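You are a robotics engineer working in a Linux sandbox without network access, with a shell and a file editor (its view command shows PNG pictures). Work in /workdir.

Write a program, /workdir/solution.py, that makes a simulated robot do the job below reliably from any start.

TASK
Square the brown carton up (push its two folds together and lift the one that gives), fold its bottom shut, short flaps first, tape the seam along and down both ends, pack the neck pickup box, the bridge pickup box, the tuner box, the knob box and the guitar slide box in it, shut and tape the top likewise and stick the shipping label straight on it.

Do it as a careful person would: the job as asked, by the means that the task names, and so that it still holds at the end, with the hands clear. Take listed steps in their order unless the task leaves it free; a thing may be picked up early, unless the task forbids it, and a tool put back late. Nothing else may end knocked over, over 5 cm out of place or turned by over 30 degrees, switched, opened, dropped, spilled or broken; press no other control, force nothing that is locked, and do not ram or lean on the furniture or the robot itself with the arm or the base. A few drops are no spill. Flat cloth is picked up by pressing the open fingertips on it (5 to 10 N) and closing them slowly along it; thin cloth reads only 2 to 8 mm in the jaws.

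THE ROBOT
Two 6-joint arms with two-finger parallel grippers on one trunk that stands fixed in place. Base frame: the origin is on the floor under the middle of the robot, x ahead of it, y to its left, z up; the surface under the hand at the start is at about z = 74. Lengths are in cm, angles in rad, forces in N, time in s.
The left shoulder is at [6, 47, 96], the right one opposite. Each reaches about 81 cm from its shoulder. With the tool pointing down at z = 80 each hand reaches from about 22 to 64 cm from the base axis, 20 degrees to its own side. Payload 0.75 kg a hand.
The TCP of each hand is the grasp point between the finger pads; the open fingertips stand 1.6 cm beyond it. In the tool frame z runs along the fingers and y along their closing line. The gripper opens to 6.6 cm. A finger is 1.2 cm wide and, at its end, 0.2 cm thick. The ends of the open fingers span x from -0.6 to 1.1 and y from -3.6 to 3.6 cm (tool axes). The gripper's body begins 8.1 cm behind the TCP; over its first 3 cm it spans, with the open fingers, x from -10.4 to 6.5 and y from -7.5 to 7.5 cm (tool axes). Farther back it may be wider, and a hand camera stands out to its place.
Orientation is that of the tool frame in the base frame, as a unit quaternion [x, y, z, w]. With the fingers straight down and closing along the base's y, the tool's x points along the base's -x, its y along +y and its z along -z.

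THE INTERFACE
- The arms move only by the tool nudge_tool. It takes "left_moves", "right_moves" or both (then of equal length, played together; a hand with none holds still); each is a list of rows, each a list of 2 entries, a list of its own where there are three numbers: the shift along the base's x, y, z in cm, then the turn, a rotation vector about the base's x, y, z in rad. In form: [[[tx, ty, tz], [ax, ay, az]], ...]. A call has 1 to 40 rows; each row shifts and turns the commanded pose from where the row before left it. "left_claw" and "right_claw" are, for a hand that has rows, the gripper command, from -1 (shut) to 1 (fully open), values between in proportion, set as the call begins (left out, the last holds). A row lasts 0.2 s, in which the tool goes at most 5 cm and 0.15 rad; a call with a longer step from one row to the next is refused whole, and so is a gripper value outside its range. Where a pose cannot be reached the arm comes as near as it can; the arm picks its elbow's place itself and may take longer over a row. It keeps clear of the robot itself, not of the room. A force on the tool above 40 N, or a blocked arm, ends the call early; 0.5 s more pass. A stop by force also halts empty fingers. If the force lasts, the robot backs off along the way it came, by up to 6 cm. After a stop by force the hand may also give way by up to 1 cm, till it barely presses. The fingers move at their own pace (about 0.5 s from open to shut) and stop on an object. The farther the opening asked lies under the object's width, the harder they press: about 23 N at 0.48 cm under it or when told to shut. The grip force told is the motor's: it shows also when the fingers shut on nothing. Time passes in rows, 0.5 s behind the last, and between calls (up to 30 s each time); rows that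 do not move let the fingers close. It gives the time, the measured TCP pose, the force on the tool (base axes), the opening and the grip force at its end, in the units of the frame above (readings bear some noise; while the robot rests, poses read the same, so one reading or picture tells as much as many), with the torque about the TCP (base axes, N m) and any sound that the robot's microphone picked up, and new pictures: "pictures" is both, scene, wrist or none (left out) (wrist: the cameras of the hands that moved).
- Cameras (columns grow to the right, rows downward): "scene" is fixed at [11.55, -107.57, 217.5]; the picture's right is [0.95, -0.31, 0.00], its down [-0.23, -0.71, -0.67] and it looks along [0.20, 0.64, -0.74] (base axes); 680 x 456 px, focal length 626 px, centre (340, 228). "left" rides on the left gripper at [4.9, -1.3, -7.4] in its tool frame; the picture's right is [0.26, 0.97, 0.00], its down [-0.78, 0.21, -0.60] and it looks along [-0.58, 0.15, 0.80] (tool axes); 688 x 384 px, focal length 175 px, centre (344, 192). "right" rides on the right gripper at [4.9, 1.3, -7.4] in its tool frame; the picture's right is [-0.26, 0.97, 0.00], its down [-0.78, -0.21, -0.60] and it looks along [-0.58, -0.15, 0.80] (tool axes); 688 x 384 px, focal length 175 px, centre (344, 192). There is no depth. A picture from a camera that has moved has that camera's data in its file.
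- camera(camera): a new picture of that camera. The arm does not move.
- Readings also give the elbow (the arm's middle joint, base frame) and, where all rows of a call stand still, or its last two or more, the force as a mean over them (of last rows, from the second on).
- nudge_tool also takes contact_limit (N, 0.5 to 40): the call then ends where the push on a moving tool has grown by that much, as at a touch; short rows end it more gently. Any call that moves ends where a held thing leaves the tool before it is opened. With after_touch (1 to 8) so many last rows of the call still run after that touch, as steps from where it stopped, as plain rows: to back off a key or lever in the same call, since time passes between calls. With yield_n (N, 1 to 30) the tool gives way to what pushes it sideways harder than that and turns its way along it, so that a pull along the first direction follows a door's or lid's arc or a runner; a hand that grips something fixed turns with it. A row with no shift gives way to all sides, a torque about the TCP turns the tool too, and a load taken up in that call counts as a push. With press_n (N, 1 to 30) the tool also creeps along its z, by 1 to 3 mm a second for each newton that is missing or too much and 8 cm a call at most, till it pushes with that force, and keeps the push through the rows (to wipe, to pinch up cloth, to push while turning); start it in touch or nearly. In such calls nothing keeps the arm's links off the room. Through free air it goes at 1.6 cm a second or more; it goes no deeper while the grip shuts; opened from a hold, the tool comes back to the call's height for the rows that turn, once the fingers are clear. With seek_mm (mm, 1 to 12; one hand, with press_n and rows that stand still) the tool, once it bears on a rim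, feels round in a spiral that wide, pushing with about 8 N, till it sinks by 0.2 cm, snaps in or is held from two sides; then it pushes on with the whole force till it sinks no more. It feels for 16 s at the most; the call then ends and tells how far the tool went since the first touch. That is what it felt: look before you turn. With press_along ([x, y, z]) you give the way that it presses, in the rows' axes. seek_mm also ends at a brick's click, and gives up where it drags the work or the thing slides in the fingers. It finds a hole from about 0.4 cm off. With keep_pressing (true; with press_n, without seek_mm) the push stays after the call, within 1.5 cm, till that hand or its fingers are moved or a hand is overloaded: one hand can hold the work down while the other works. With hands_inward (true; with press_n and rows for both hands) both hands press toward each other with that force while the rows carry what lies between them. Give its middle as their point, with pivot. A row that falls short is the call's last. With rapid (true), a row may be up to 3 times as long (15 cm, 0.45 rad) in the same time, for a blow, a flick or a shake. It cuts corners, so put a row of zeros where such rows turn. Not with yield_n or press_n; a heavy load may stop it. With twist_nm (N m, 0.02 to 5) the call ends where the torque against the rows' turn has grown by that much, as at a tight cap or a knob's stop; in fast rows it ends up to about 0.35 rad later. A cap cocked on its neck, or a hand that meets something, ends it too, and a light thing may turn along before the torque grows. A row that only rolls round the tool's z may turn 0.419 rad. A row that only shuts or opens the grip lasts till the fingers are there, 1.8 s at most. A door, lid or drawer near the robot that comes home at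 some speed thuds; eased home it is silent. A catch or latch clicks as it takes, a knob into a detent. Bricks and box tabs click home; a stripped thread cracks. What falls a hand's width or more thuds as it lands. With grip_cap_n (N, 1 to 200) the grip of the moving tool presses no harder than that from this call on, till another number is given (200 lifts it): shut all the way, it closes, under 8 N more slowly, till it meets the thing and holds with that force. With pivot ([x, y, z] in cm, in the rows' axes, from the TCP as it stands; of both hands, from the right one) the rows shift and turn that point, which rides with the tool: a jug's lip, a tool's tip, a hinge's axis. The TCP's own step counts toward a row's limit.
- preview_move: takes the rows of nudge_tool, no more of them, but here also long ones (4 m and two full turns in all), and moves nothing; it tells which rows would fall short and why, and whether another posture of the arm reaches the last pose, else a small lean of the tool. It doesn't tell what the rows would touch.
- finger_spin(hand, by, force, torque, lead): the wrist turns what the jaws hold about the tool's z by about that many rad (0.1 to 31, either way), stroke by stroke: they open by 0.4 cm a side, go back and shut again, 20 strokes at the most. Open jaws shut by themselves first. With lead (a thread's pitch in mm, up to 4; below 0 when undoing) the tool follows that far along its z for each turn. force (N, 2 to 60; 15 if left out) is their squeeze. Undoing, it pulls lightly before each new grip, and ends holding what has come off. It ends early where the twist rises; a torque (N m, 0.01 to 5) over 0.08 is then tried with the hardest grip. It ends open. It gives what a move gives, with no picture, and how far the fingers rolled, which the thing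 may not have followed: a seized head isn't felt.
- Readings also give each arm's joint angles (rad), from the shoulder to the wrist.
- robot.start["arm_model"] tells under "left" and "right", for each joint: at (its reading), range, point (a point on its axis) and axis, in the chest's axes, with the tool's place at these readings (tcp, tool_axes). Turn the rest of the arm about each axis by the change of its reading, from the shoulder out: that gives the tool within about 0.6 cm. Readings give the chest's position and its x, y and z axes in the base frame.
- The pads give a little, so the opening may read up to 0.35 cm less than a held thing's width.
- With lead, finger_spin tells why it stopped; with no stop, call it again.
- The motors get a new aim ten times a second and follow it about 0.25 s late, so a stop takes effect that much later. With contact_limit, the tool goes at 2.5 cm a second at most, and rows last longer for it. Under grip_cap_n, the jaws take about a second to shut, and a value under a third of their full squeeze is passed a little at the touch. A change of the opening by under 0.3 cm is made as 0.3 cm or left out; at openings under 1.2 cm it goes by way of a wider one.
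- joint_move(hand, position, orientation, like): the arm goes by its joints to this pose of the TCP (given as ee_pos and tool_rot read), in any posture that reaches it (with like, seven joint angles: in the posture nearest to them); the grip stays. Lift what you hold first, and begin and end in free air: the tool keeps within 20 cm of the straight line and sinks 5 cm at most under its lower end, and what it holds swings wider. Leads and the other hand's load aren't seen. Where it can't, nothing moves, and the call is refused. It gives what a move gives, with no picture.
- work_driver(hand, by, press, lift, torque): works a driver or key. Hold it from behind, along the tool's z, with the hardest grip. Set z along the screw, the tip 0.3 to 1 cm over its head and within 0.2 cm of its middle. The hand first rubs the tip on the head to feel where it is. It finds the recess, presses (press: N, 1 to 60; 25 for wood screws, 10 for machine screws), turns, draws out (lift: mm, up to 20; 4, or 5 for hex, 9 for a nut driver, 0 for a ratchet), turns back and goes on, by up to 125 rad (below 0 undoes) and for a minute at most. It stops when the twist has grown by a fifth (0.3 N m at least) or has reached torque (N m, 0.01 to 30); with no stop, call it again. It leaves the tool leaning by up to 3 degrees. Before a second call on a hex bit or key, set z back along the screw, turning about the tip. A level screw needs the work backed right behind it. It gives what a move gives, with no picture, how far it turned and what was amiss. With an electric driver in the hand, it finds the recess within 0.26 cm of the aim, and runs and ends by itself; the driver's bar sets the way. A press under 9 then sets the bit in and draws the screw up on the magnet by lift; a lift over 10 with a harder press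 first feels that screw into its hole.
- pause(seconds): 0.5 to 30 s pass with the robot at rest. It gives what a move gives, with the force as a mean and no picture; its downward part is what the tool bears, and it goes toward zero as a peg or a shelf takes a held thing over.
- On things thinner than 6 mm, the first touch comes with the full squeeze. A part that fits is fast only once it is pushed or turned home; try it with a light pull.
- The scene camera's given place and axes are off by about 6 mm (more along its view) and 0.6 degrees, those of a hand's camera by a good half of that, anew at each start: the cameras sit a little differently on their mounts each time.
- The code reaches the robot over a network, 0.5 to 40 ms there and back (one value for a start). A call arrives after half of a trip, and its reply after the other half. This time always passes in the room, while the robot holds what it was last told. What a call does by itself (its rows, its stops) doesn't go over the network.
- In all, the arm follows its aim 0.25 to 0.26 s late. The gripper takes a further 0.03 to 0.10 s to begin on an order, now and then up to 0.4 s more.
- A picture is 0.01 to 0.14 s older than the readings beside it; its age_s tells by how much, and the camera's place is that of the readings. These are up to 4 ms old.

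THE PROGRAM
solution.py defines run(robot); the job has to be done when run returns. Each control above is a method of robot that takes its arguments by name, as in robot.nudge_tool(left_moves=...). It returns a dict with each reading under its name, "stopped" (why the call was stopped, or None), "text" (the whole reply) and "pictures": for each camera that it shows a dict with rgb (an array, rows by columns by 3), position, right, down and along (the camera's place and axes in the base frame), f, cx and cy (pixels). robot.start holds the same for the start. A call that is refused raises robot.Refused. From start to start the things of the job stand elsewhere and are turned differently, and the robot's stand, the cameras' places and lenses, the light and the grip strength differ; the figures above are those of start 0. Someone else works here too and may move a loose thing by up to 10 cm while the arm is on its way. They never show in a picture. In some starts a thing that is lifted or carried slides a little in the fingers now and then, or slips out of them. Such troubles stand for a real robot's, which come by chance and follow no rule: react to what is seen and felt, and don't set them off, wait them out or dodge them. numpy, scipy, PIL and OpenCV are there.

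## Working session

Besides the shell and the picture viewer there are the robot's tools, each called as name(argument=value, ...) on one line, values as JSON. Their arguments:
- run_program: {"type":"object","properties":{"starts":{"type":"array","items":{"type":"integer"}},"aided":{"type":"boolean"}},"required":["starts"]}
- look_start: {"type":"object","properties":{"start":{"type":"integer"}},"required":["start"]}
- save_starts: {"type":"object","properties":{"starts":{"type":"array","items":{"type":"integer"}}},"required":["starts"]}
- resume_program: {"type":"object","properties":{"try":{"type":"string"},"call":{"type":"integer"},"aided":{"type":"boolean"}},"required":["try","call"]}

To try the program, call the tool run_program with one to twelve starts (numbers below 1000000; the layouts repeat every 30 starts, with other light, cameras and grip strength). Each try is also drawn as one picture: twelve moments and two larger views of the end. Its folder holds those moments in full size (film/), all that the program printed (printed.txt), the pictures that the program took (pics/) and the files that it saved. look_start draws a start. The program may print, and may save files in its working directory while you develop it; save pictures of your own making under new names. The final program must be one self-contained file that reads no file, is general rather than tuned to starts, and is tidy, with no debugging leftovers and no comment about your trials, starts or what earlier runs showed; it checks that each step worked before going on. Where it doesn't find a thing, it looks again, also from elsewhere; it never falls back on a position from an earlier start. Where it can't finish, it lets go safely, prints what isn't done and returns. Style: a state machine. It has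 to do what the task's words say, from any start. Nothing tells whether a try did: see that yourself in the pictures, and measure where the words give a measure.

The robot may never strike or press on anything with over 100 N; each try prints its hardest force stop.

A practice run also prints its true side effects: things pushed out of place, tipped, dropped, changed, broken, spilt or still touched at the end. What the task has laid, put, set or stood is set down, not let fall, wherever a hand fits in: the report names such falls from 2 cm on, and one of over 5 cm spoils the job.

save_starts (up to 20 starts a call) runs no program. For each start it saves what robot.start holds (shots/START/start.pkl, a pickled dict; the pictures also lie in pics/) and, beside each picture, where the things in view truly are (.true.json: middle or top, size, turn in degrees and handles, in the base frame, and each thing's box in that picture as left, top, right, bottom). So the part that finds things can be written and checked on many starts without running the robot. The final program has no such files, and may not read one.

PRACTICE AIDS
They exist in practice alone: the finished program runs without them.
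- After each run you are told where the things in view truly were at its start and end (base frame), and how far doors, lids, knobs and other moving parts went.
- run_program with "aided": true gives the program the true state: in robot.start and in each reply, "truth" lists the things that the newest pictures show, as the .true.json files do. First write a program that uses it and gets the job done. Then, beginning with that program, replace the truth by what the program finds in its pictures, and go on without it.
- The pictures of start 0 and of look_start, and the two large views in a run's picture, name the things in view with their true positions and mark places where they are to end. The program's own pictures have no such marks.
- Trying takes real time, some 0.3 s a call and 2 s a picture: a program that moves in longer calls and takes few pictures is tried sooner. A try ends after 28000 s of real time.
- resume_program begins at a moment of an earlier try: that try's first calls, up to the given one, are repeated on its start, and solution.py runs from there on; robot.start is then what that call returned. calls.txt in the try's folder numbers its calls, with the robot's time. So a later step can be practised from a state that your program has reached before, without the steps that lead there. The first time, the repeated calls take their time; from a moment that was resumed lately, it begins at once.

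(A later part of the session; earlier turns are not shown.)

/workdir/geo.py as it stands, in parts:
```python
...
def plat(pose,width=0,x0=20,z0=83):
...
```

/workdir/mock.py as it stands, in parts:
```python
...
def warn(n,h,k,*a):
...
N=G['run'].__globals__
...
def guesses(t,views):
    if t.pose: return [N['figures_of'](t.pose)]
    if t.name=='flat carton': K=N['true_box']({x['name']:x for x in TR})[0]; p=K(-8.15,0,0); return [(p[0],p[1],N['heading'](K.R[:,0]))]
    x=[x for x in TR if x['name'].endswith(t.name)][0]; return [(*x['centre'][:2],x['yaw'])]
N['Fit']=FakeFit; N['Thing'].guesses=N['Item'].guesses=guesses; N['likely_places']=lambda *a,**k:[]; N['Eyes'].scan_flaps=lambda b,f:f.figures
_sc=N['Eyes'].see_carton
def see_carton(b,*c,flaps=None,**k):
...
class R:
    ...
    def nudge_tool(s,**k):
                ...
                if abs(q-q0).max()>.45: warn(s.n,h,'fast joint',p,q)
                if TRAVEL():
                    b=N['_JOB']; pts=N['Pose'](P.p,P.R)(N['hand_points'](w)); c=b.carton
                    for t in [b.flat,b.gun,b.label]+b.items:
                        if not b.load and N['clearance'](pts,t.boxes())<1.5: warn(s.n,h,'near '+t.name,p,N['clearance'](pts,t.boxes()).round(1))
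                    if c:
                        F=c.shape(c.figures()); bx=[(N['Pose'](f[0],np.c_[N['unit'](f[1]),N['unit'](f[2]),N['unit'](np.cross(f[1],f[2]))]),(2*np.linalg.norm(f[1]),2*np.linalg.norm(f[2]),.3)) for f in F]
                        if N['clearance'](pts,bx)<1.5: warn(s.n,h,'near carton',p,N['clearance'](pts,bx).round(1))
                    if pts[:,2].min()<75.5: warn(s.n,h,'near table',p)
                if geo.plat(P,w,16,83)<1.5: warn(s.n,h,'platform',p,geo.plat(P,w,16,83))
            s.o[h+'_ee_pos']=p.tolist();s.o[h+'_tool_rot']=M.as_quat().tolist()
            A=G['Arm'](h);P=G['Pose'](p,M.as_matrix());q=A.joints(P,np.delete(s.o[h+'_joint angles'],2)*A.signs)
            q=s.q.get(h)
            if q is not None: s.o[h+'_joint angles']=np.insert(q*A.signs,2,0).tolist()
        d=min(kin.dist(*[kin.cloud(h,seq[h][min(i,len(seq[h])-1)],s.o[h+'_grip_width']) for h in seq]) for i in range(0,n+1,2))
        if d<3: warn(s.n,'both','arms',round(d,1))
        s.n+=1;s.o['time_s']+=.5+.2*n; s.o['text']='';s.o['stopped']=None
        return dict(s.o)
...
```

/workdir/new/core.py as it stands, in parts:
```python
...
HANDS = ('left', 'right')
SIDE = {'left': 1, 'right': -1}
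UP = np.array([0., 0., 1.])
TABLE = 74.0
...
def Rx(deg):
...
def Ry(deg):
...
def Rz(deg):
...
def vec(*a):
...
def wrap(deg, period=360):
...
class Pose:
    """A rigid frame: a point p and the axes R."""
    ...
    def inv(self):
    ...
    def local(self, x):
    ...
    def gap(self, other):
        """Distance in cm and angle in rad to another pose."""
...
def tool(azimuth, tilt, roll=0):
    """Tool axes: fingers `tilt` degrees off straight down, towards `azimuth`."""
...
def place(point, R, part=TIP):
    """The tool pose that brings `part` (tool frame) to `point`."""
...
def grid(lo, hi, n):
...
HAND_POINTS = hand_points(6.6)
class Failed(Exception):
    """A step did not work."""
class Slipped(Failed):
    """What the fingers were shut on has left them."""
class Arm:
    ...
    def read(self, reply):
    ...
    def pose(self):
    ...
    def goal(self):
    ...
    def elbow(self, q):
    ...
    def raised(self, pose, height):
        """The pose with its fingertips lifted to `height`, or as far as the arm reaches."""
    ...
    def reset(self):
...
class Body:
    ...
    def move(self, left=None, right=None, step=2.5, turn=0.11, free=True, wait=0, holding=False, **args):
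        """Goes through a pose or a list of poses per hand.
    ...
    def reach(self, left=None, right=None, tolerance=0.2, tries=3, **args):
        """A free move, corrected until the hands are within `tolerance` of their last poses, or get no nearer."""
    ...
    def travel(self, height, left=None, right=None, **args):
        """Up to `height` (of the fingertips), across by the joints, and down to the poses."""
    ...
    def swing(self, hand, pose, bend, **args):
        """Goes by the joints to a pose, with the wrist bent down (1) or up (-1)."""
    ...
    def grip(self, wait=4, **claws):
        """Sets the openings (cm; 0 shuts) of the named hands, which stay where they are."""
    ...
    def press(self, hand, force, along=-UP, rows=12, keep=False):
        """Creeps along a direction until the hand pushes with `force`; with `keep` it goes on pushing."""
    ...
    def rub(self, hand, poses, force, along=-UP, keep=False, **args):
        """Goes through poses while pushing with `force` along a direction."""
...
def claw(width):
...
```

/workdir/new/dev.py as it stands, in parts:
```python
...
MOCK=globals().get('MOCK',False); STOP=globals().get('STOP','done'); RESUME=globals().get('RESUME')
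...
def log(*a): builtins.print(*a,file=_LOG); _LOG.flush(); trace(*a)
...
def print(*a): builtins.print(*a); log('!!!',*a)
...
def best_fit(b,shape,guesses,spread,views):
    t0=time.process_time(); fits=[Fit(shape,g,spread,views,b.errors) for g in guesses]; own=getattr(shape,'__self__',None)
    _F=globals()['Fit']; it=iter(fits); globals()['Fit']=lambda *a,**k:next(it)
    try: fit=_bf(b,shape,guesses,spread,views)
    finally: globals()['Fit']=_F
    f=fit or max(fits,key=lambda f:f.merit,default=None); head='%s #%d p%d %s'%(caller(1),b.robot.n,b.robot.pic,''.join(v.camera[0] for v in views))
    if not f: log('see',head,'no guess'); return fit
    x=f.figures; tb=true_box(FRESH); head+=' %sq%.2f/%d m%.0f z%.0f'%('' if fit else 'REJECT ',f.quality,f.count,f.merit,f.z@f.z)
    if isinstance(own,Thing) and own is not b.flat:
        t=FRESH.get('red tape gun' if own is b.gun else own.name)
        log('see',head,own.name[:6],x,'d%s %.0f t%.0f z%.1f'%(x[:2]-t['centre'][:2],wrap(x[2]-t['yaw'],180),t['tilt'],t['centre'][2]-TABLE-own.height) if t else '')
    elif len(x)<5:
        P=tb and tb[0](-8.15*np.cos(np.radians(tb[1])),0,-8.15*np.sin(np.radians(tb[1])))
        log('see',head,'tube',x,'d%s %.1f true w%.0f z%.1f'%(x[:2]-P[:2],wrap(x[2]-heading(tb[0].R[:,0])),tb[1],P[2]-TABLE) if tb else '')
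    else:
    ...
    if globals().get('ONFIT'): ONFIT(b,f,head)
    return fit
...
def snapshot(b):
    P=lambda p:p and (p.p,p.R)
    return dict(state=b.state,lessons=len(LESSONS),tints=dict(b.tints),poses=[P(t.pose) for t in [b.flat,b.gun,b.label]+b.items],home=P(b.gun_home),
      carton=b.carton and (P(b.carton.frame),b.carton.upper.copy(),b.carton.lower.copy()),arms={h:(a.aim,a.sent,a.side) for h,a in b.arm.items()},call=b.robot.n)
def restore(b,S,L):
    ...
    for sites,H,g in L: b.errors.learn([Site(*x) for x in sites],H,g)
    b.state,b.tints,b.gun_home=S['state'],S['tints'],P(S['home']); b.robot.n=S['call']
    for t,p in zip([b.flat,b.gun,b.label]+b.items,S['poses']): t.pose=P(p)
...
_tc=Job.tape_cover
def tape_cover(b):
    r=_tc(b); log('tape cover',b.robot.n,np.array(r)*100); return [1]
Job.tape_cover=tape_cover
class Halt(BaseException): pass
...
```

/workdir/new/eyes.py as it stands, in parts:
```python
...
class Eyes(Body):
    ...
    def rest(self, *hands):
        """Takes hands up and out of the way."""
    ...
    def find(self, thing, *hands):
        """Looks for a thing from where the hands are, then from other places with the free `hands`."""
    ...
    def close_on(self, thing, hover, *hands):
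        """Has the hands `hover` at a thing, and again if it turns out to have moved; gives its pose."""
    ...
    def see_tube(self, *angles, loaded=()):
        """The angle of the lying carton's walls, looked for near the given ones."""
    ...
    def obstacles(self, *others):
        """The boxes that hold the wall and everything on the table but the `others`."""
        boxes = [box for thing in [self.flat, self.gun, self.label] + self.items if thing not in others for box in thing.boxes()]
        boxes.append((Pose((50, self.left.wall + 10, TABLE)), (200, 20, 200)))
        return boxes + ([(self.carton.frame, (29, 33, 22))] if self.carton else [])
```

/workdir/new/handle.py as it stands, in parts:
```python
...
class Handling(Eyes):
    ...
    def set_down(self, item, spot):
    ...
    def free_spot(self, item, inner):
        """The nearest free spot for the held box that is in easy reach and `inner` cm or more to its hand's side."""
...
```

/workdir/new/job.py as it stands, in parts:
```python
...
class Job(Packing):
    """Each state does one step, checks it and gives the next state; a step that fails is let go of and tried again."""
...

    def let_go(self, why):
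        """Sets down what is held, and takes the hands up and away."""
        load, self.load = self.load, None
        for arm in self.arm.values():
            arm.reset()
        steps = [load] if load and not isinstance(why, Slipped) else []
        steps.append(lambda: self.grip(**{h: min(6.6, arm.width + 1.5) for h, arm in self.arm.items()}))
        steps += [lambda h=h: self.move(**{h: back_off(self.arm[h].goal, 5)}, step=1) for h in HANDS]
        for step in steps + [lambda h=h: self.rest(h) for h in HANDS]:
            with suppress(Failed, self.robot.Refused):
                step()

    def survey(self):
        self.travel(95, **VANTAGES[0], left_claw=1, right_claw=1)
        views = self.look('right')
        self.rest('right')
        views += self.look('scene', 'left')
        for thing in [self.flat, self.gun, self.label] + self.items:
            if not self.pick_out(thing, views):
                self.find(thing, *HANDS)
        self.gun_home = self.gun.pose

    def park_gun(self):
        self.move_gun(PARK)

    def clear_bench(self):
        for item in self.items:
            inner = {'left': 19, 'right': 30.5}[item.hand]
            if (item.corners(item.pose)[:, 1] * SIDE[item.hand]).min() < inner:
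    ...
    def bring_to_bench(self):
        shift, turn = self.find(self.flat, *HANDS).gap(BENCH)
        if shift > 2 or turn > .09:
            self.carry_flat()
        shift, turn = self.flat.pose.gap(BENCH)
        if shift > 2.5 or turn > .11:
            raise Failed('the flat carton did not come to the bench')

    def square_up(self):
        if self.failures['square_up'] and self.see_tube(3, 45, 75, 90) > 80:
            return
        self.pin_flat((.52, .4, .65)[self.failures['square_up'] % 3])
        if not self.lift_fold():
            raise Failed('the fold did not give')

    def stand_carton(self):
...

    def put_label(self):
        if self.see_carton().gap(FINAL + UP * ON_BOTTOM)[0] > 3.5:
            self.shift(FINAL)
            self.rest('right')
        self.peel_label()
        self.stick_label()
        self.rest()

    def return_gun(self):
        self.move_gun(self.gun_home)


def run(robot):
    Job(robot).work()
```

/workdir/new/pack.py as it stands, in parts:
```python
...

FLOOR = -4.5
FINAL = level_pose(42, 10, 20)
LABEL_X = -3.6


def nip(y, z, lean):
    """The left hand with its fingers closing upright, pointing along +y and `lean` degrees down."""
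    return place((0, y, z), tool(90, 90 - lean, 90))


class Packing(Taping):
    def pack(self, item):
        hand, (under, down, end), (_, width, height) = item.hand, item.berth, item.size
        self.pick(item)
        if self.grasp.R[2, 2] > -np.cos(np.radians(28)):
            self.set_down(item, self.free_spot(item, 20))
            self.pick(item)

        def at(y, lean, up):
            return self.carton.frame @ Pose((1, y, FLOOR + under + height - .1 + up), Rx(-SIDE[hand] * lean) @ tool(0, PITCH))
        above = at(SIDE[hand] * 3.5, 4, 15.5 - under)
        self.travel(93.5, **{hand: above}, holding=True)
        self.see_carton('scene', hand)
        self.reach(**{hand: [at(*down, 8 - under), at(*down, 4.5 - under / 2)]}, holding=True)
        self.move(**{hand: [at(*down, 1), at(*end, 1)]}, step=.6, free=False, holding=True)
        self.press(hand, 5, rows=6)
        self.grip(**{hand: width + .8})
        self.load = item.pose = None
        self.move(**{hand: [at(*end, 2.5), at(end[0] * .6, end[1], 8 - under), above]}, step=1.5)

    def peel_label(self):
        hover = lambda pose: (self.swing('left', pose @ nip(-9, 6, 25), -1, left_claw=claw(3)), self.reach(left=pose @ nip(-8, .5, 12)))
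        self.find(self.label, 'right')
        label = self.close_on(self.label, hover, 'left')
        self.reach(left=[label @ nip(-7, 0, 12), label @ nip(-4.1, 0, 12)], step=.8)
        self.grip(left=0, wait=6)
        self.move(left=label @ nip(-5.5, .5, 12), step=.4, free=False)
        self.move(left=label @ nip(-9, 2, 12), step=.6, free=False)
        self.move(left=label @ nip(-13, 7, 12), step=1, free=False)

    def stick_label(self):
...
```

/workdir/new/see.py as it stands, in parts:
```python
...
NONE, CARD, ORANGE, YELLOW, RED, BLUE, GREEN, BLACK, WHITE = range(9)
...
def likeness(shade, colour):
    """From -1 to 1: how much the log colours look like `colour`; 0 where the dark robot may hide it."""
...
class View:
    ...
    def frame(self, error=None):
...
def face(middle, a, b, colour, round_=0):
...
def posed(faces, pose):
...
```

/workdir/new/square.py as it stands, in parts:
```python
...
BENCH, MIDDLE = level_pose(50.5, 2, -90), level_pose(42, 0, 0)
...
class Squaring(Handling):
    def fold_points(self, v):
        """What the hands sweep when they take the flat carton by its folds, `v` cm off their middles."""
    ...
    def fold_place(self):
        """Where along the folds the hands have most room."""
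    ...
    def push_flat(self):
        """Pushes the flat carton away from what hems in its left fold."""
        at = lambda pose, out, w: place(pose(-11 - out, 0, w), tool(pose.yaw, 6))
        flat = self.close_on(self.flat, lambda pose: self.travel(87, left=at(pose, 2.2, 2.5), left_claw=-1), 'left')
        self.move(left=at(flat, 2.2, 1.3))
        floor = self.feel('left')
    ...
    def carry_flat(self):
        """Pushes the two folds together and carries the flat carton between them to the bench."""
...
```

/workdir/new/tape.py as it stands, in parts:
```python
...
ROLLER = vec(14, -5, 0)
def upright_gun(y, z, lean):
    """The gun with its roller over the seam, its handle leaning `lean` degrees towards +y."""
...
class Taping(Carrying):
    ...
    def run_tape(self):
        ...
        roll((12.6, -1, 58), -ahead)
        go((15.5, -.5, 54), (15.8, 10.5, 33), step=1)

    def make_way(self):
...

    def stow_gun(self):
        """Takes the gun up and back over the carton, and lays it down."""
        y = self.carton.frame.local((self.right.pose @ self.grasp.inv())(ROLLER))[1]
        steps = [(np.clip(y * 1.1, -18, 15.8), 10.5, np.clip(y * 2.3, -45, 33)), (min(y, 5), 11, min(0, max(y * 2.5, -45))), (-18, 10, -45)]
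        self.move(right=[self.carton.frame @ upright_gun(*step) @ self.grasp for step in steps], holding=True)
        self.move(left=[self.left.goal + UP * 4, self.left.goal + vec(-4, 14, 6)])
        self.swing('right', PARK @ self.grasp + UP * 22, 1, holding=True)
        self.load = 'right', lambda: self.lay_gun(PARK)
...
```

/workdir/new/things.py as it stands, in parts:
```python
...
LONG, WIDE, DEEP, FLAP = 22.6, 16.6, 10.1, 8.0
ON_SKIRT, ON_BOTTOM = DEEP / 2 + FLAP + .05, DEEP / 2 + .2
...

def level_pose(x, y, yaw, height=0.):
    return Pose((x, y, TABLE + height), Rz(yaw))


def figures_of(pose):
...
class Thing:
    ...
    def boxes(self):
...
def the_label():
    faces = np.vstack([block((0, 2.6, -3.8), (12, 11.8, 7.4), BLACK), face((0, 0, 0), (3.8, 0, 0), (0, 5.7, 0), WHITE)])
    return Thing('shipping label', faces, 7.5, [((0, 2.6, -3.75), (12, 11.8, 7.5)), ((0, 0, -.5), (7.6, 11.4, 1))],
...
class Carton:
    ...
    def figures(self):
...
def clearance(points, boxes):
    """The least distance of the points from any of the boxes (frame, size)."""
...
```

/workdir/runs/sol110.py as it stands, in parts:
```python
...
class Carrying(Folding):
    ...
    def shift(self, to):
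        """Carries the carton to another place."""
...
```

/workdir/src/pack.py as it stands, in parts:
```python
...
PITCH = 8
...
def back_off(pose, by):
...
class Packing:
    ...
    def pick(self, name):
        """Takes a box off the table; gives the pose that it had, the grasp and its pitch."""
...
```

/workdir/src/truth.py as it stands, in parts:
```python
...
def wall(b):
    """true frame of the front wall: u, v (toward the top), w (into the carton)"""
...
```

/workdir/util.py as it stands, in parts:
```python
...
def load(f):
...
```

```bash
cd /workdir/new && cat > /workdir/ed.py <<'E'
import os
os.chdir('/workdir/new')
def sub(f,a,b,n=1):
    s=open(f).read(); assert s.count(a)>=1,(f,a); assert n!=1 or s.count(a)==1,(f,a,s.count(a)); open(f,'w').write(s.replace(a,b))
def between(f,a,b,new):
    s=open(f).read(); i=s.index(a); j=s.index(b,i) if b else len(s); open(f,'w').write(s[:i]+new+s[j:])
E
cd /workdir; python3 - <<'E'
from ed import *
sub('tape.py','''        go((15.5, -.5, 54), (15.8, 10.5, 33), step=1)
''','''        go((15.5, -.5, 54), step=1)
''')
between('tape.py','    def stow_gun',"        self.move(left=[self.left.goal + UP * 4, self.left.goal + vec(-4",'''    def stow_gun(self):
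        """Lifts the gun, which cuts the tape, takes it back over the carton and lays it down."""
        aloft = lambda y: self.carton.frame @ upright_gun(y, 10.6, np.interp(y, (-18, 5, 16), (-45, 0, 34))) @ self.grasp
        y = np.clip(1.2 * self.carton.frame.local((self.right.pose @ self.grasp.inv())(ROLLER))[1], -18, 16)
        self.move(right=aloft(y), step=1, holding=True)
        self.move(right=[aloft(min(y, 5)), aloft(-18)], holding=True)
''')
between('pack.py','FLOOR = ',None,'''FLOOR = -4.5
LABEL_X = -3.6
STICKER = face((0, 0, 0), (3.8, 0, 0), (0, 5.7, 0), WHITE)


def nip(y, z, lean, twist):
    """The left hand with its fingers closing upright, pointing along +y, `lean` degrees down and `twist` degrees aside."""
    return place((0, y, z), tool(90, 90 - lean, 90) @ Ry(twist))


class Packing(Taping):
    def pack(self, item):
        self.pick(item)
        if self.grasp.R[2, 2] > -np.cos(np.radians(28)):
            self.set_down(item, self.free_spot(item, 22))
            self.pick(item)
        hand, (under, down, end), (_, width, height) = item.hand, item.berth, item.size

        def at(y, lean, up):
            return self.carton.frame @ Pose((1, y, FLOOR + under + height - .1 + up), Rx(-SIDE[hand] * lean) @ tool(0, PITCH))
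        above = at(SIDE[hand] * 3.5, 4, 15.5 - under)
        self.travel(93.5, **{hand: above}, holding=True)
        self.see_carton('scene', hand)
        self.reach(**{hand: [at(*down, 8 - under), at(*down, 4.5 - under / 2)]}, holding=True)
        self.move(**{hand: [at(*down, 1), at(*end, 1)]}, step=.6, free=False, holding=True)
        self.press(hand, 5, rows=6)
        if self.arm[hand].width < width - 1.5:
            raise Slipped('the %s has left the fingers' % item.name)
        self.grip(**{hand: width + .8})
        self.load = item.pose = None
        self.move(**{hand: [at(*end, 2.5), at(end[0] * .6, end[1], 8 - under), above]}, step=1.5)

    def plan_nip(self):
        """The least twist of the hand at the label that keeps the arm clear of the carton and the wall."""
        def cost(twist):
            poses = [self.label.pose @ nip(*step, twist) for step in ((-4.1, 0, 12), (-9, .5, 12), (-13, 7, 12))]
            room = clearance(np.vstack([pose(HAND_POINTS) for pose in poses]), [(self.carton.frame, (WIDE, LONG, DEEP + .5))])
            return abs(twist) / 10 + 3 * max(0, 2.5 - room) + 30 * max(0, .15 - min(map(self.left.margin, poses)))
        return min(range(-35, 36, 5), key=cost)

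    def peel_label(self):
        """Draws the label off its feeder; gives the twist of the hand on it."""
        def hover(pose):
            self.swing('left', pose @ nip(-9, 6, 25, self.plan_nip()), -1, left_claw=claw(3))
            self.reach(left=pose @ nip(-8, .5, 12, self.plan_nip()))
        self.find(self.label, 'right')
        label, twist = self.close_on(self.label, hover, 'left'), self.plan_nip()
        self.reach(left=[label @ nip(-7, 0, 12, twist), label @ nip(-4.1, 0, 12, twist)], step=.8)
        self.grip(left=0, wait=6)
        for y, z, step in (-5.5, .5, .4), (-9, 2, .6), (-13, 7, 1):
            self.move(left=label @ nip(y, z, 12, twist), step=step, free=False)
        return twist

    def stick_label(self, twist):
        """Lays the label on the near long flap, free end first, and rubs it down."""
        box = self.see_carton('scene', 'right')
        hold = lambda y, z: box @ Pose((LABEL_X, 0, 0), Rz(180)) @ nip(-y, z, 22, twist)
        arc = lambda angle: hold(9.85 * np.cos(np.radians(angle)) - 5.7, 5.2 + 9.85 * np.sin(np.radians(angle)))
        dab = lambda x, y, z=5.4: box @ place((LABEL_X + x, y, z), tool(75, 40))
        self.move(left=self.left.goal + UP * 4)
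        self.swing('left', arc(38) + UP * 3, -1)
        self.reach(left=arc(38) + UP)
        box = self.see_carton('scene', 'left')
        self.reach(left=arc(38) + UP)
        self.move(left=[arc(a) for a in (30, 18, 10, 4)], step=.6)
        self.travel(92, right=dab(0, -3, 7), right_claw=-1)
        self.press('right', 8, keep=True)
        self.move(left=arc(4) + UP * .5, left_claw=claw(1.2), wait=5)
        self.move(left=arc(4) + UP * .6 + box.R[:, 1] * 4, step=.6)
        self.move(left=[hold(13.5, 7), hold(13.5, 3.3), hold(11.1, 3.3)], step=1, free=False)
        self.rub('right', dab(0, 5), 6, step=.5)
        for x in (-2.4, 2.4):
            self.move(right=[self.right.goal + UP * 1.2, dab(x, -4.8, 6.4)])
            self.press('right', 6, rows=6)
            self.rub('right', dab(x, 5), 6, step=.7)
        self.move(right=[dab(0, 4, 8), dab(0, -10, 14)], left=[hold(14, 4), hold(15, 16)])

    def see_label(self):
        """The label's (x, y, yaw) on the carton, or None where it does not show there."""
        box = self.see_carton()
        body = self.carton.shape(self.carton.figures())
        shape = lambda f: np.vstack([body, posed(STICKER, box @ Pose((f[0], f[1], 5.5), Rz(f[2])))])
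        fit = self.best_fit(shape, [vec(LABEL_X, 0, 0)], (1.5, 1.5, 8), self.views)
        if fit:
            spots = box(grid((-3, -5, 5.4), (3, 5, 5.4), (7, 11, 1)) @ Rz(fit.figures[2]).T + (*fit.figures[:2], 0))
            white = np.concatenate([likeness(view.at(spots), WHITE) > 0 for view in self.views])
            return fit.figures if white.sum() > .4 * len(white) else None
''')
sub('things.py',"face((0, 0, 0), (3.8, 0, 0), (0, 5.7, 0), WHITE)])","STICKER])")
sub('pack.py',"STICKER = face((0, 0, 0), (3.8, 0, 0), (0, 5.7, 0), WHITE)\n","")
sub('things.py',"\n\n\ndef level_pose","\nSTICKER = face((0, 0, 0), (3.8, 0, 0), (0, 5.7, 0), WHITE)\n\n\ndef level_pose")
between('job.py','    def let_go','    def survey','''    def let_go(self, why):
        """Sets down what is held, and takes the hands up and away."""
        for arm in self.arm.values():
            arm.reset()
        if isinstance(why, Slipped):
            self.load = None
        for step in [self.unload, self.unload, self.lower, self.withdraw] + [lambda h=h: self.rest(h) for h in HANDS]:
            with suppress(Failed, self.robot.Refused):
                step()

    def unload(self):
        if self.load:
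            self.load[1]()

    def lower(self):
        """Lets a load that could not be put in its place down on what is under it."""
        (hand, _), self.load, height = self.load or (None, None), None, np.inf
        while hand and self.arm[hand].pose.p[2] < height - 1:
            height = self.arm[hand].pose.p[2]
            self.press(hand, 5, rows=25)

    def withdraw(self):
        self.grip(**{h: min(6.6, arm.width + 1.5) for h, arm in self.arm.items()})
        self.move(**{h: back_off(arm.goal, 4) if arm.goal.R[2, 2] > -.77 else arm.raised(arm.goal, arm.goal.p[2] + 4)
                     for h, arm in self.arm.items()}, step=1)

''')
sub('job.py','''        self.gun_home = self.gun.pose
''','''        self.see_wall()
        self.gun_home = self.gun.pose
''')
sub('job.py',"'right': 30.5","'right': 32")
sub('job.py','''        if shift > 2 or turn > .09:
            self.carry_flat()
''','''        if shift > 2 or turn > .09:
            if clearance(self.fold_points(self.fold_place()), self.label.boxes()) < .3:
                self.push_flat()
            self.carry_flat()
''')
between('job.py','    def square_up','        self.pin_flat','''    def square_up(self):
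        if self.failures['square_up']:
            if self.see_tube(3, 25, 50, 75, 90) > 80:
                return
            if self.flat.angle < 10 and self.flat.pose.gap(BENCH)[0] > 3:
                return 'bring_to_bench'
''')
between('job.py','    def put_label','    def return_gun','''    def put_label(self):
        if not (self.failures['put_label'] and self.see_label() is not None):
            clear = level_pose(42, np.clip(self.gun_home.p[1] + 25, -2, 12), 20)
            if self.see_carton().gap(clear + UP * ON_BOTTOM)[0] > 3.5:
                self.shift(clear)
                self.rest('right')
            self.stick_label(self.peel_label())
        label = self.see_label()
        if label is None:
            raise Failed('the label is not on the carton')
        if abs(label[2]) > 8:
            print('Not done well: the label lies %.0f degrees askew' % abs(label[2]))
        self.rest()

''')
sub('dev.py',"""r=_tc(b); log('tape cover',b.robot.n,np.array(r)*100); return [1]
Job.tape_cover=tape_cover""","""r=[1] if MOCK else _tc(b); log('tape cover',b.robot.n,np.array(r)*100); return r
Job.tape_cover=tape_cover
_sw=Job.see_wall
def see_wall(b): _sw(b); log('wall',b.left.wall)
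Job.see_wall=see_wall""")
sub('dev.py',"""    elif len(x)<5:
""","""    elif len(x)==3:
        t=FRESH.get('shipping label'); F=b.carton.frame; log('see',head,'label',x,*([F.local(t['centre']),wrap(t['yaw']-F.yaw,180)] if t else []))
    elif len(x)<5:
""")
sub('dev.py',"own.name[:6],x,","own.name[:6],x[:3],*([x[3:]] if getattr(own,'tumbled',0) else []),")
sub('dev.py',"home=P(b.gun_home),","home=P(b.gun_home),wall=b.left.wall,")
sub('dev.py',"b.robot.n=S['call']","b.robot.n=S['call']; b.left.wall=S.get('wall',62); b.flat.angle=90. if S['state']=='stand_carton' else 2.")
E
python3 - <<'E'
s=open('/workdir/mock.py').read()
s=s.replace("""    if t.pose: return [N['figures_of'](t.pose)]
    if t.name=='flat carton': K=N['true_box']({x['name']:x for x in TR})[0]; p=K(-8.15,0,0); return [(p[0],p[1],N['heading'](K.R[:,0]))]
    x=[x for x in TR if x['name'].endswith(t.name)][0]; return [(*x['centre'][:2],x['yaw'])]
N['Fit']=FakeFit; N['Thing'].guesses=N['Item'].guesses=guesses;""","""    if t.pose: return [N['figures_of'](t.pose)]
    if t.name=='flat carton': K=N['true_box']({x['name']:x for x in TR})[0]; p=K(-8.15,0,0); return [(p[0],p[1],N['heading'](K.R[:,0]))]
    x=[x for x in TR if x['name'].endswith(t.name)][0]; return [np.array((*x['centre'][:2],x['yaw']))]
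N['Fit']=FakeFit; N['Thing'].guesses=guesses; N['Packing'].see_label=lambda b:np.zeros(3);""")
s=s.replace("                    if pts[:,2].min()<75.5","                    if pts[:,2].min()<75.5").replace("                if geo.plat(","""                if h=='left' and '_JOB' in N:
                    L=N['_JOB'].left; over=max(N['Pose'](P.p,P.R)(N['HAND_POINTS'])[:,1].max()-.5,L.elbow(q)[1]+6.5)-L.wall
                    if over>0: warn(s.n,h,'wall',p,round(over,1))
                if geo.plat(""")
open('/workdir/mock.py','w').write(s)
E
./b.sh; for n in 6 19 16 4; do (python3 mock.py $n 2>&1 | sed 's/  */ /g' | cut -c1-170 > /tmp/m$n.txt &) ; done; sleep 45; tail -n 30 /tmp/m6.txt /tmp/m19.txt /tmp/m16.txt /tmp/m4.txt
```

```text
==> /tmp/m6.txt <==
mock: near shipping label left ['push_flat:1252', 'close_on:1035'] [54.2 38.6 77.5] 0.2
mock: near shipping label left ['carry_flat:1264', 'close_on:1035'] [49.2 37.8 82.8] 1.5
mock: near flat carton left ['carry_flat:1264', 'close_on:1035'] [49.2 37.8 77.1] 1.4
mock: near table left ['carry_flat:1264', 'close_on:1035'] [49.2 37.8 77.1]
mock: near flat carton right ['carry_flat:1264', 'close_on:1035'] [36.6 2.2 78.1] 1.5
mock: near table right ['carry_flat:1264', 'close_on:1035'] [36.6 2.2 78.1]
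bring_to_bench: something lies beside the folds
mock: near shipping label left ['push_flat:1252', 'close_on:1035'] [54.5 38.3 78. ] 0.6
mock: near shipping label left ['carry_flat:1264', 'close_on:1035'] [49.2 37.8 82.8] 1.5
mock: near flat carton left ['carry_flat:1264', 'close_on:1035'] [49.2 37.8 77.1] 1.4
mock: near table left ['carry_flat:1264', 'close_on:1035'] [49.2 37.8 77.1]
bring_to_bench: something lies beside the folds
mock: near shipping label left ['push_flat:1252', 'close_on:1035'] [54.5 38.3 78. ] 0.6
mock: near shipping label left ['carry_flat:1264', 'close_on:1035'] [49.2 37.8 82.8] 1.5
mock: near flat carton left ['carry_flat:1264', 'close_on:1035'] [49.2 37.8 77.1] 1.4
mock: near table left ['carry_flat:1264', 'close_on:1035'] [49.2 37.8 77.1]
bring_to_bench: something lies beside the folds
mock: near shipping label left ['push_flat:1252', 'close_on:1035'] [54.5 38.3 78. ] 0.6
mock: near shipping label left ['carry_flat:1264', 'close_on:1035'] [49.2 37.8 82.8] 1.5
mock: near flat carton left ['carry_flat:1264', 'close_on:1035'] [49.2 37.8 77.1] 1.4
mock: near table left ['carry_flat:1264', 'close_on:1035'] [49.2 37.8 77.1]
bring_to_bench: something lies beside the folds
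Not done: bring_to_bench, square_up, stand_carton, fold_bottom, tape_bottom, turn_over, open_top, pack_boxes, fold_top, tape_top, put_label, return_gun
END bring_to_bench {'bring_to_bench': 4}
mock ok 78 calls 197 s

==> /tmp/m19.txt <==
mock: near flat carton right ['carry_flat:1264', 'close_on:1035'] [ 41.7 -14.4 78. ] 1.5
mock: near table right ['carry_flat:1264', 'close_on:1035'] [ 41.7 -14.4 78. ]
mock: near table left ['pin_flat:1287', 'close_on:1035'] [34.3 -1.3 75.8]
mock: near flat carton right ['pin_flat:1287', 'close_on:1035'] [52.6 -4.3 76.9] -0.4
mock: near table right ['pin_flat:1287', 'close_on:1035'] [52.6 -4.3 76.9]
mock: near flat carton right ['square_up:1818', 'lift_fold:1302'] [ 48.9 -25.5 75.6] -0.2
mock: near table right ['square_up:1818', 'lift_fold:1302'] [ 48.9 -25.5 75.6]
mock: arms both ['square_up:1818', 'lift_fold:1320'] 2.5
mock: arms both ['square_up:1818', 'lift_fold:1321'] 2.5
mock: near carton left ['fold_bottom:1825', 'fold_shorts:1387'] [ 44.7 11.8 102.8] 1.1
mock: near carton right ['fold_bottom:1825', 'fold_shorts:1387'] [ 44.7 -11.8 102.8] 1.1
mock: limit right ['shift:1500', 'open_out:1488'] [ 51.6 -30.2 104.3] [ 0. 0.9 0.7 1.2 2.1 -1.8]
mock: limit right ['tape_seam:1614', 'rest:1020'] [ 51.6 -30.2 104.3] [ 0. 0.9 0.7 1.2 2.1 -1.8]
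mock: near tape gun right ['close_on:1035', 'hover:1117'] [ 47.6 -61.2 80.6] 1.3
mock: near tape gun right ['flip:1510', 'close_in:1477'] [ 48.3 -59.5 82.5] 1.4
mock: near carton right ['open_top:1844', 'splay:1434'] [ 37. -14.1 93.3] 1.4
mock: limit left ['pack:1652', 'pick:1178'] [65.6 22.6 75.5] [-0.4 1.2 0.7 -0.1 1. 1.1]
mock: limit left ['pack:1652', 'pick:1179'] [65.7 22.6 74.5] [-0.4 1.2 0.7 -0.1 1. 1.1]
mock: near tape gun right ['close_on:1035', 'hover:1117'] [ 47.6 -61.2 80.6] 1.3
mock: near tape gun right ['shift:1494', 'close_in:1477'] [ 48.1 -56.7 80.9] 1.1
mock: limit right ['shift:1494', 'close_in:1478'] [ 51.2 -29.3 83.1] [ 0. 1.2 0.9 1. 1.9 -2.2]
mock: limit right ['shift:1494', 'close_in:1480'] [ 50.4 -28.6 81.9] [ 0.1 1.2 0.9 1. 1.9 -2.3]
mock: near carton right ['put_label:1870', 'stick_label:1705'] [39.6 -1.7 87.4] 1.1
END done {}
mock ok 405 calls 935 s

==> /tmp/m16.txt <==
mock: limit left ['move_aside:1213', 'pick:1178'] [64.3 11.8 75.1] [-0.6 1.2 0.7 0.1 0.7 0.8]
mock: limit left ['move_aside:1213', 'pick:1179'] [64.3 11.8 75.1] [-0.6 1.2 0.7 0.1 0.7 0.8]
mock: near table left ['carry_flat:1264', 'close_on:1035'] [35.3 24.5 78.2]
mock: near flat carton right ['carry_flat:1264', 'close_on:1035'] [ 49.6 -10.6 78.1] 1.2
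mock: near table right ['carry_flat:1264', 'close_on:1035'] [ 49.6 -10.6 78.1]
mock: near table left ['pin_flat:1287', 'close_on:1035'] [34.3 -1.3 75.8]
mock: near flat carton right ['pin_flat:1287', 'close_on:1035'] [52.6 -4.3 76.9] -0.4
mock: near table right ['pin_flat:1287', 'close_on:1035'] [52.6 -4.3 76.9]
mock: near flat carton right ['square_up:1818', 'lift_fold:1302'] [ 48.9 -25.5 75.6] -0.2
mock: near table right ['square_up:1818', 'lift_fold:1302'] [ 48.9 -25.5 75.6]
mock: arms both ['square_up:1818', 'lift_fold:1320'] 2.5
mock: arms both ['square_up:1818', 'lift_fold:1321'] 2.5
mock: near carton left ['fold_bottom:1825', 'fold_shorts:1387'] [ 44.7 11.8 102.8] 1.1
mock: near carton right ['fold_bottom:1825', 'fold_shorts:1387'] [ 44.7 -11.8 102.8] 1.1
mock: limit right ['shift:1500', 'open_out:1488'] [ 51.6 -30.2 104.3] [ 0. 0.9 0.7 1.2 2.1 -1.8]
mock: limit right ['tape_seam:1614', 'rest:1020'] [ 51.6 -30.2 104.3] [ 0. 0.9 0.7 1.2 2.1 -1.8]
mock: near tape gun right ['close_on:1035', 'hover:1117'] [ 47.6 -61.2 80.6] 1.3
mock: near tape gun right ['flip:1510', 'close_in:1477'] [ 48.3 -59.5 82.5] 1.4
mock: near carton right ['open_top:1844', 'splay:1434'] [ 37. -14.1 93.3] 1.4
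mock: near tape gun right ['close_on:1035', 'hover:1117'] [ 47.6 -61.2 80.6] 1.3
mock: near tape gun right ['shift:1494', 'close_in:1477'] [ 48.1 -56.7 80.9] 1.1
mock: limit right ['shift:1494', 'close_in:1478'] [ 51.2 -29.3 83.1] [ 0. 1.2 0.9 1. 1.9 -2.2]
mock: limit right ['shift:1494', 'close_in:1480'] [ 50.4 -28.6 81.9] [ 0.1 1.2 0.9 1. 1.9 -2.3]
mock: platform left ['close_on:1035', 'hover:1684'] [39.2 48.7 82. ] 1.494774293308574
mock: near carton right ['put_label:1870', 'stick_label:1705'] [39.6 -1.7 87.4] 1.1
mock: platform left ['put_label:1870', 'stick_label:1709'] [32.7 14.9 84. ] 1.4346033191428949
mock: platform left ['put_label:1870', 'stick_label:1715'] [32.4 15.5 83.6] 1.1476219450614096
END done {}
mock ok 420 calls 957 s

==> /tmp/m4.txt <==
mock: near table left ['carry_flat:1264', 'close_on:1035'] [46.1 29.1 78.1]
mock: near flat carton right ['carry_flat:1264', 'close_on:1035'] [45. -9.1 78. ] 1.4
mock: near table right ['carry_flat:1264', 'close_on:1035'] [45. -9.1 78. ]
mock: near table left ['pin_flat:1287', 'close_on:1035'] [34.4 -1.3 75.9]
mock: near flat carton right ['pin_flat:1287', 'close_on:1035'] [52.6 -4.3 77. ] -0.3
mock: near table right ['pin_flat:1287', 'close_on:1035'] [52.6 -4.3 77. ]
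mock: near flat carton right ['square_up:1818', 'lift_fold:1302'] [ 48.9 -25.5 75.6] -0.2
mock: near table right ['square_up:1818', 'lift_fold:1302'] [ 48.9 -25.5 75.6]
mock: arms both ['square_up:1818', 'lift_fold:1320'] 2.5
mock: arms both ['square_up:1818', 'lift_fold:1321'] 2.6
mock: near carton left ['fold_bottom:1825', 'fold_shorts:1387'] [ 44.7 11.8 102.8] 1.1
mock: near carton right ['fold_bottom:1825', 'fold_shorts:1387'] [ 44.7 -11.8 102.8] 1.1
mock: limit right ['shift:1500', 'open_out:1488'] [ 51.6 -30.2 104.3] [ 0. 0.9 0.7 1.2 2.1 -1.8]
mock: limit right ['tape_seam:1614', 'rest:1020'] [ 51.6 -30.2 104.3] [ 0. 0.9 0.7 1.2 2.1 -1.8]
mock: near tape gun right ['close_on:1035', 'hover:1117'] [ 47.6 -61.2 80.6] 1.3
mock: near tape gun right ['flip:1510', 'close_in:1477'] [ 48.3 -59.5 82.5] 1.4
mock: near carton right ['open_top:1844', 'splay:1434'] [ 37. -14.1 93.3] 1.4
mock: near tape gun right ['close_on:1035', 'hover:1117'] [ 47.6 -61.2 80.6] 1.3
mock: near tape gun right ['shift:1494', 'close_in:1477'] [ 48.1 -56.7 80.9] 1.1
mock: limit right ['shift:1494', 'close_in:1478'] [ 51.2 -29.3 83.1] [ 0. 1.2 0.9 1. 1.9 -2.2]
mock: limit right ['shift:1494', 'close_in:1480'] [ 50.4 -28.6 81.9] [ 0.1 1.2 0.9 1. 1.9 -2.3]
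mock: near carton right ['put_label:1870', 'stick_label:1705'] [39.6 -1.7 87.4] 1.1
END done {}
mock ok 403 calls 935 s
```

```bash
cd /workdir; python3 - <<'E'
from ed import *
sub('square.py',"tool(pose.yaw, 6))","tool(pose.yaw, -5))")
sub('square.py',"at(pose, 2.2, 2.5)","at(pose, 2, 2.5)"); sub('square.py',"at(flat, 2.2, ","at(flat, 2, ",0)
sub('pack.py',"hold = lambda y, z: box @ Pose((LABEL_X, 0, 0), Rz(180)) @ nip(-y, z, 22, twist)","hold = lambda y, z, turn=0: box @ Pose((LABEL_X, 0, 0), Rz(180)) @ nip(-y, z, 22, turn)")
sub('pack.py',"5.2 + 9.85 * np.sin(np.radians(angle)))","5.2 + 9.85 * np.sin(np.radians(angle)), twist)")
sub('pack.py',"[(self.carton.frame, (WIDE, LONG, DEEP + .5))])","[(self.carton.frame, (WIDE, LONG, DEEP + .5)), STAND])")
sub('pack.py',"clear of the carton and the wall","clear of the carton, the robot's stand and the wall")
sub('eyes.py',"        boxes.append((Pose((50, self.left.wall + 10, TABLE)), (200, 20, 200)))","        boxes += [STAND, (Pose((50, self.left.wall + 10, TABLE)), (200, 20, 200))]")
sub('eyes.py',"hold the wall and everything","hold the robot's stand, the wall and everything")
sub('eyes.py',"\nREST = ","\nSTAND = Pose((0, 0, 41.5)), (32, 130, 83)\nREST = ")
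E
./b.sh done 3; python3 mock.py 16 2>&1 | tail -6 | cut -c1-150
```

```text
mock: limit right ['shift:1495', 'close_in:1479'] [ 51.2 -29.3  83.1] [ 0.   1.2  0.9  1.   1.9 -2.2]
mock: limit right ['shift:1495', 'close_in:1481'] [ 50.4 -28.6  81.9] [ 0.1  1.2  0.9  1.   1.9 -2.3]
mock: platform left ['close_on:1036', 'hover:1685'] [39.2 48.7 82. ] 1.494774293308574
mock: near carton right ['put_label:1871', 'stick_label:1706'] [39.6 -1.7 87.4] 1.1
END done {}
mock ok 420 calls 957 s
```

run_program(starts=[31,32,34,35,36,38,39,46,49,41,44,45], aided=true)

```text
start 31: the program ran to its end; ended at 631 s after 407 calls; force stops 4, the hardest at 54 N; side effects: none; picture: runs/111_start31/film.png
truly, at the start (base frame, cm): brown carton middle [43.7, 11.4, 74.2], turned -73.0 degrees; neck pickup box middle [33.9, 31.4, 75.8], turned 42.0 degrees; brown carton inside top [39.5, 10.1, 82.3], turned -73.0 degrees; bridge pickup box middle [39.8, 53.3, 75.8], turned -81.0 degrees; tuner box middle [36.8, 42.4, 75.7], turned -30.0 degrees; knob box middle [47.3, 43.5, 75.3], turned 78.0 degrees; guitar slide box middle [45.6, -43.9, 75.5], turned 171.0 degrees; shipping label middle [57.5, 40.7, 81.5], turned -111.0 degrees; label feeder middle [59.9, 39.8, 77.7], turned -111.0 degrees; red tape gun middle [52.4, -26.8, 76.9], turned 10.0 degrees; brown carton left wall middle [42.9, 14.3, 74.8], turned to 2.0 degrees (shut 90.0, open 0.0); brown carton left bottom flap middle [34.5, 11.8, 74.8], turned to 0.0 degrees (shut 90.0, open 0.0); brown carton left top flap middle [51.2, 16.8, 74.8], turned to 0.0 degrees (shut 90.0, open 0.0); brown carton front bottom flap middle [35.0, 8.8, 74.2], turned to 0.0 degrees (shut 90.0, open 0.0)
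truly, at the end (base frame, cm): brown carton middle [49.6, 0.4, 79.2], turned -88.0 degrees; neck pickup box middle [43.2, -7.6, 76.5], turned 4.0 degrees; brown carton inside top [41.4, 0.1, 74.8], turned -88.0 degrees; bridge pickup box middle [43.0, -1.8, 76.4], turned 4.0 degrees; tuner box middle [42.6, 4.6, 76.4], turned 2.0 degrees; knob box middle [47.5, 43.4, 75.3], turned 76.0 degrees; guitar slide box middle [45.6, -43.9, 75.5], turned 171.0 degrees; shipping label middle [57.5, 40.7, 81.5], turned -111.0 degrees; label feeder middle [59.9, 39.8, 77.7], turned -111.0 degrees; red tape gun middle [51.0, -65.1, 76.9], turned -52.0 degrees; brown carton left top flap middle [40.8, 13.6, 87.2], turned to -35.7 degrees (shut 90.0, open 0.0); brown carton left wall middle [40.9, 11.2, 79.2], turned to 89.8 degrees (shut 90.0, open 0.0); brown carton left bottom flap middle [41.1, 7.2, 74.5], turned to 89.7 degrees (shut 90.0, open 0.0); brown carton front bottom flap middle [45.5, 0.2, 74.2], turned to 90.0 degrees (shut 90.0, open 0.0)
truly, parts that move: brown carton left wall turns from 90 (shut) to 0 (open) degrees: 2 at the start, 2 to 135 on the way, 89.8 at the end; brown carton left bottom flap turns from 90 (shut) to 0 (open) degrees: 0 at the start, -23.4 to 109.7 on the way, 89.7 at the end; brown carton left top flap turns from 90 (shut) to 0 (open) degrees: 0 at the start, -74.8 to 0 on the way, -35.7 at the end; brown carton front bottom flap turns from 90 (shut) to 0 (open) degrees: 0 at the start, -0.1 to 90.3 on the way, 90 at the end; brown carton right bottom flap turns from 90 (shut) to 0 (open) degrees: -0 at the start, -21.3 to 107 on the way, 89.7 at the end; brown carton back bottom flap turns from 90 (shut) to 0 (open) degrees: 0 at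 the start, 0 to 90.3 on the way, 90 at the end; brown carton right wall turns from 90 (shut) to 0 (open) degrees: 2 at the start, 2 to 135 on the way, 89.8 at the end; brown carton back wall turns from 90 (shut) to 0 (open) degrees: 178 at the start, 45 to 178 on the way, 90.2 at the end
pack_boxes: stopped in row 4 (left hand): the force on the tool passed its limit at 50 N (the readings are from after the stop); the commanded pose is now the measured one
pack_boxes: stopped in row 4 (left hand): the force on the tool passed its limit at 52 N (the readings are from after the stop); the commanded pose is now the measured one
pack_boxes: stopped in row 4 (left hand): the force on the tool passed its limit at 54 N (the readings are from after the stop); the commanded pose is now the measured one
END pack_boxes {'pack_boxes': 3}

start 32: the program ran to its end; ended at 530 s after 348 calls; force stops 0; side effects: none; picture: runs/111_start32/film.png
truly, at the start (base frame, cm): brown carton middle [44.4, 13.1, 74.2], turned -84.0 degrees; neck pickup box middle [37.2, 33.0, 75.8], turned -85.0 degrees; brown carton inside top [39.9, 12.6, 82.3], turned -84.0 degrees; bridge pickup box middle [49.2, 33.8, 75.8], turned -99.0 degrees; tuner box middle [45.9, 44.4, 75.7], turned 156.0 degrees; knob box middle [54.4, 52.9, 75.3], turned 88.0 degrees; guitar slide box middle [44.0, -39.6, 75.5], turned -19.0 degrees; shipping label middle [59.9, 37.9, 81.5], turned -86.0 degrees; brown carton back bottom flap middle [37.0, -3.8, 75.1], turned to 0.0 degrees (shut 90.0, open 0.0); brown carton right bottom flap middle [37.7, -6.7, 74.5], turned to -0.0 degrees (shut 90.0, open 0.0); brown carton front bottom flap middle [35.3, 12.1, 74.2], turned to 0.0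 degrees (shut 90.0, open 0.0); brown carton left bottom flap middle [35.4, 15.2, 74.8], turned to 0.0 degrees (shut 90.0, open 0.0); brown carton back wall middle [46.0, -2.8, 75.1], turned to 178.0 degrees (shut 90.0, open 0.0); brown carton right wall middle [46.4, -5.8, 74.5], turned to 2.0 degrees (shut 90.0, open 0.0); brown carton left wall middle [44.1, 16.1, 74.8], turned to 2.0 degrees (shut 90.0, open 0.0); brown carton back top flap middle [55.1, -1.9, 75.1], turned to 0.0 degrees (shut 90.0, open 0.0)
truly, at the end (base frame, cm): brown carton middle [48.6, 1.5, 79.2], turned -85.0 degrees; neck pickup box middle [37.2, 33.0, 75.8], turned -85.0 degrees; brown carton inside top [40.4, 0.7, 74.8], turned -85.0 degrees; bridge pickup box middle [49.2, 33.8, 75.8], turned -99.0 degrees; tuner box middle [45.9, 44.4, 75.7], turned 156.0 degrees; knob box middle [54.4, 52.9, 75.3], turned 88.0 degrees; guitar slide box middle [44.0, -39.6, 75.5], turned -19.0 degrees; shipping label middle [59.9, 37.9, 81.5], turned -86.0 degrees; label feeder middle [62.5, 38.1, 77.7], turned -86.0 degrees; red tape gun middle [51.9, -63.9, 76.9], turned -50.0 degrees; brown carton left top flap middle [39.1, 14.3, 87.1], turned to -37.7 degrees (shut 90.0, open 0.0); brown carton left wall middle [39.3, 11.8, 79.2], turned to 89.7 degrees (shut 90.0, open 0.0)
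truly, parts that move: brown carton back bottom flap turns from 90 (shut) to 0 (open) degrees: 0 at the start, 0 to 90.3 on the way, 90 at the end; brown carton right bottom flap turns from 90 (shut) to 0 (open) degrees: -0 at the start, -21.9 to 106.4 on the way, 89.8 at the end; brown carton front bottom flap turns from 90 (shut) to 0 (open) degrees: 0 at the start, -0.1 to 90.3 on the way, 90 at the end; brown carton left bottom flap turns from 90 (shut) to 0 (open) degrees: 0 at the start, -22.9 to 111.2 on the way, 89.8 at the end; brown carton back wall turns from 90 (shut) to 0 (open) degrees: 178 at the start, 45 to 178 on the way, 90.3 at the end; brown carton right wall turns from 90 (shut) to 0 (open) degrees: 2 at the start, 2 to 135 on the way, 89.7 at the end; brown carton left wall turns from 90 (shut) to 0 (open) degrees: 2 at the start, 2 to 92.3 on the way, 89.7 at the end; brown carton back top flap turns from 90 (shut) to 0 (open) degrees: 0 at the start, -99.8 to 1 on the way, -49.5 at the end
pack_boxes: the neck pickup box is not to be found
pack_boxes: the neck pickup box is not to be found
pack_boxes: the neck pickup box is not to be found
END pack_boxes {'pack_boxes': 3}

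start 34: the program ran to its end; ended at 1060 s after 661 calls; force stops 1, the hardest at 40 N; side effects: none; picture: runs/111_start34/film.png
truly, at the start (base frame, cm): brown carton middle [45.7, 17.5, 74.2], turned -92.0 degrees; neck pickup box middle [36.3, 36.4, 75.8], turned -94.0 degrees; brown carton inside top [41.3, 17.6, 82.3], turned -92.0 degrees; bridge pickup box middle [49.0, 35.6, 75.8], turned -70.0 degrees; tuner box middle [37.3, 49.0, 75.7], turned -41.0 degrees; knob box middle [48.6, 50.3, 75.3], turned 107.0 degrees; guitar slide box middle [44.2, -43.6, 75.5], turned -165.0 degrees; shipping label middle [62.4, 34.3, 81.5], turned -52.0 degrees; brown carton back bottom flap middle [36.2, 1.7, 75.1], turned to 0.0 degrees (shut 90.0, open 0.0); brown carton back wall middle [45.3, 1.5, 75.1], turned to 178.0 degrees (shut 90.0, open 0.0); brown carton front bottom flap middle [36.6, 17.7, 74.2], turned to 0.0 degrees (shut 90.0, open 0.0); brown carton left bottom flap middle [37.1, 20.7, 74.8], turned to 0.0 degrees (shut 90.0, open 0.0); brown carton left wall middle [45.8, 20.5, 74.8], turned to 2.0 degrees (shut 90.0, open 0.0); brown carton back top flap middle [54.4, 1.3, 75.1], turned to 0.0 degrees (shut 90.0, open 0.0); label feeder middle [64.5, 35.9, 77.7], turned -52.0 degrees; brown carton front top flap middle [54.9, 17.2, 74.2], turned to 0.0 degrees (shut 90.0, open 0.0)
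truly, at the end (base frame, cm): shipping label middle [39.3, -0.5, 84.5], turned -161.0 degrees; brown carton left wall middle [38.8, 10.6, 79.2], turned to 89.8 degrees (shut 90.0, open 0.0); brown carton left top flap middle [40.2, 6.8, 83.9], turned to 89.8 degrees (shut 90.0, open 0.0); label feeder middle [60.9, 34.8, 77.7], turned -59.0 degrees; brown carton front top flap middle [46.5, 1.5, 84.3], turned to 90.1 degrees (shut 90.0, open 0.0); brown carton back top flap middle [38.8, -1.4, 84.3], turned to 90.0 degrees (shut 90.0, open 0.0)
truly, parts that move: brown carton back bottom flap turns from 90 (shut) to 0 (open) degrees: 0 at the start, 0 to 90.3 on the way, 90 at the end; brown carton back wall turns from 90 (shut) to 0 (open) degrees: 178 at the start, 45 to 178 on the way, 90.2 at the end; brown carton front bottom flap turns from 90 (shut) to 0 (open) degrees: 0 at the start, -0.1 to 90.3 on the way, 90 at the end; brown carton left bottom flap turns from 90 (shut) to 0 (open) degrees: 0 at the start, -24.5 to 108.5 on the way, 89.7 at the end; brown carton left wall turns from 90 (shut) to 0 (open) degrees: 2 at the start, 2 to 90.8 on the way, 89.8 at the end; brown carton back top flap turns from 90 (shut) to 0 (open) degrees: 0 at the start, -96.1 to 90.3 on the way, 90 at the end; brown carton front top flap turns from 90 (shut) to 0 (open) degrees: 0 at the start, -98.9 to 90.3 on the way, 90.1 at the end; brown carton left top flap turns from 90 (shut) to 0 (open) degrees: 0 at the start, -73.6 to 101.9 on the way, 89.8 at the end
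pack_boxes: stopped in row 3 (left hand): the held thing left the tool; the commanded pose is now the measured one
put_label: stopped in row 3 (left hand): the force on the tool passed its limit at 40 N (the readings are from after the stop); the commanded pose is now the measured one
END done {'pack_boxes': 1, 'put_label': 1}

start 35: the program ran to its end; ended at 1014 s after 642 calls; force stops 0; side effects: none; picture: runs/111_start35/film.png
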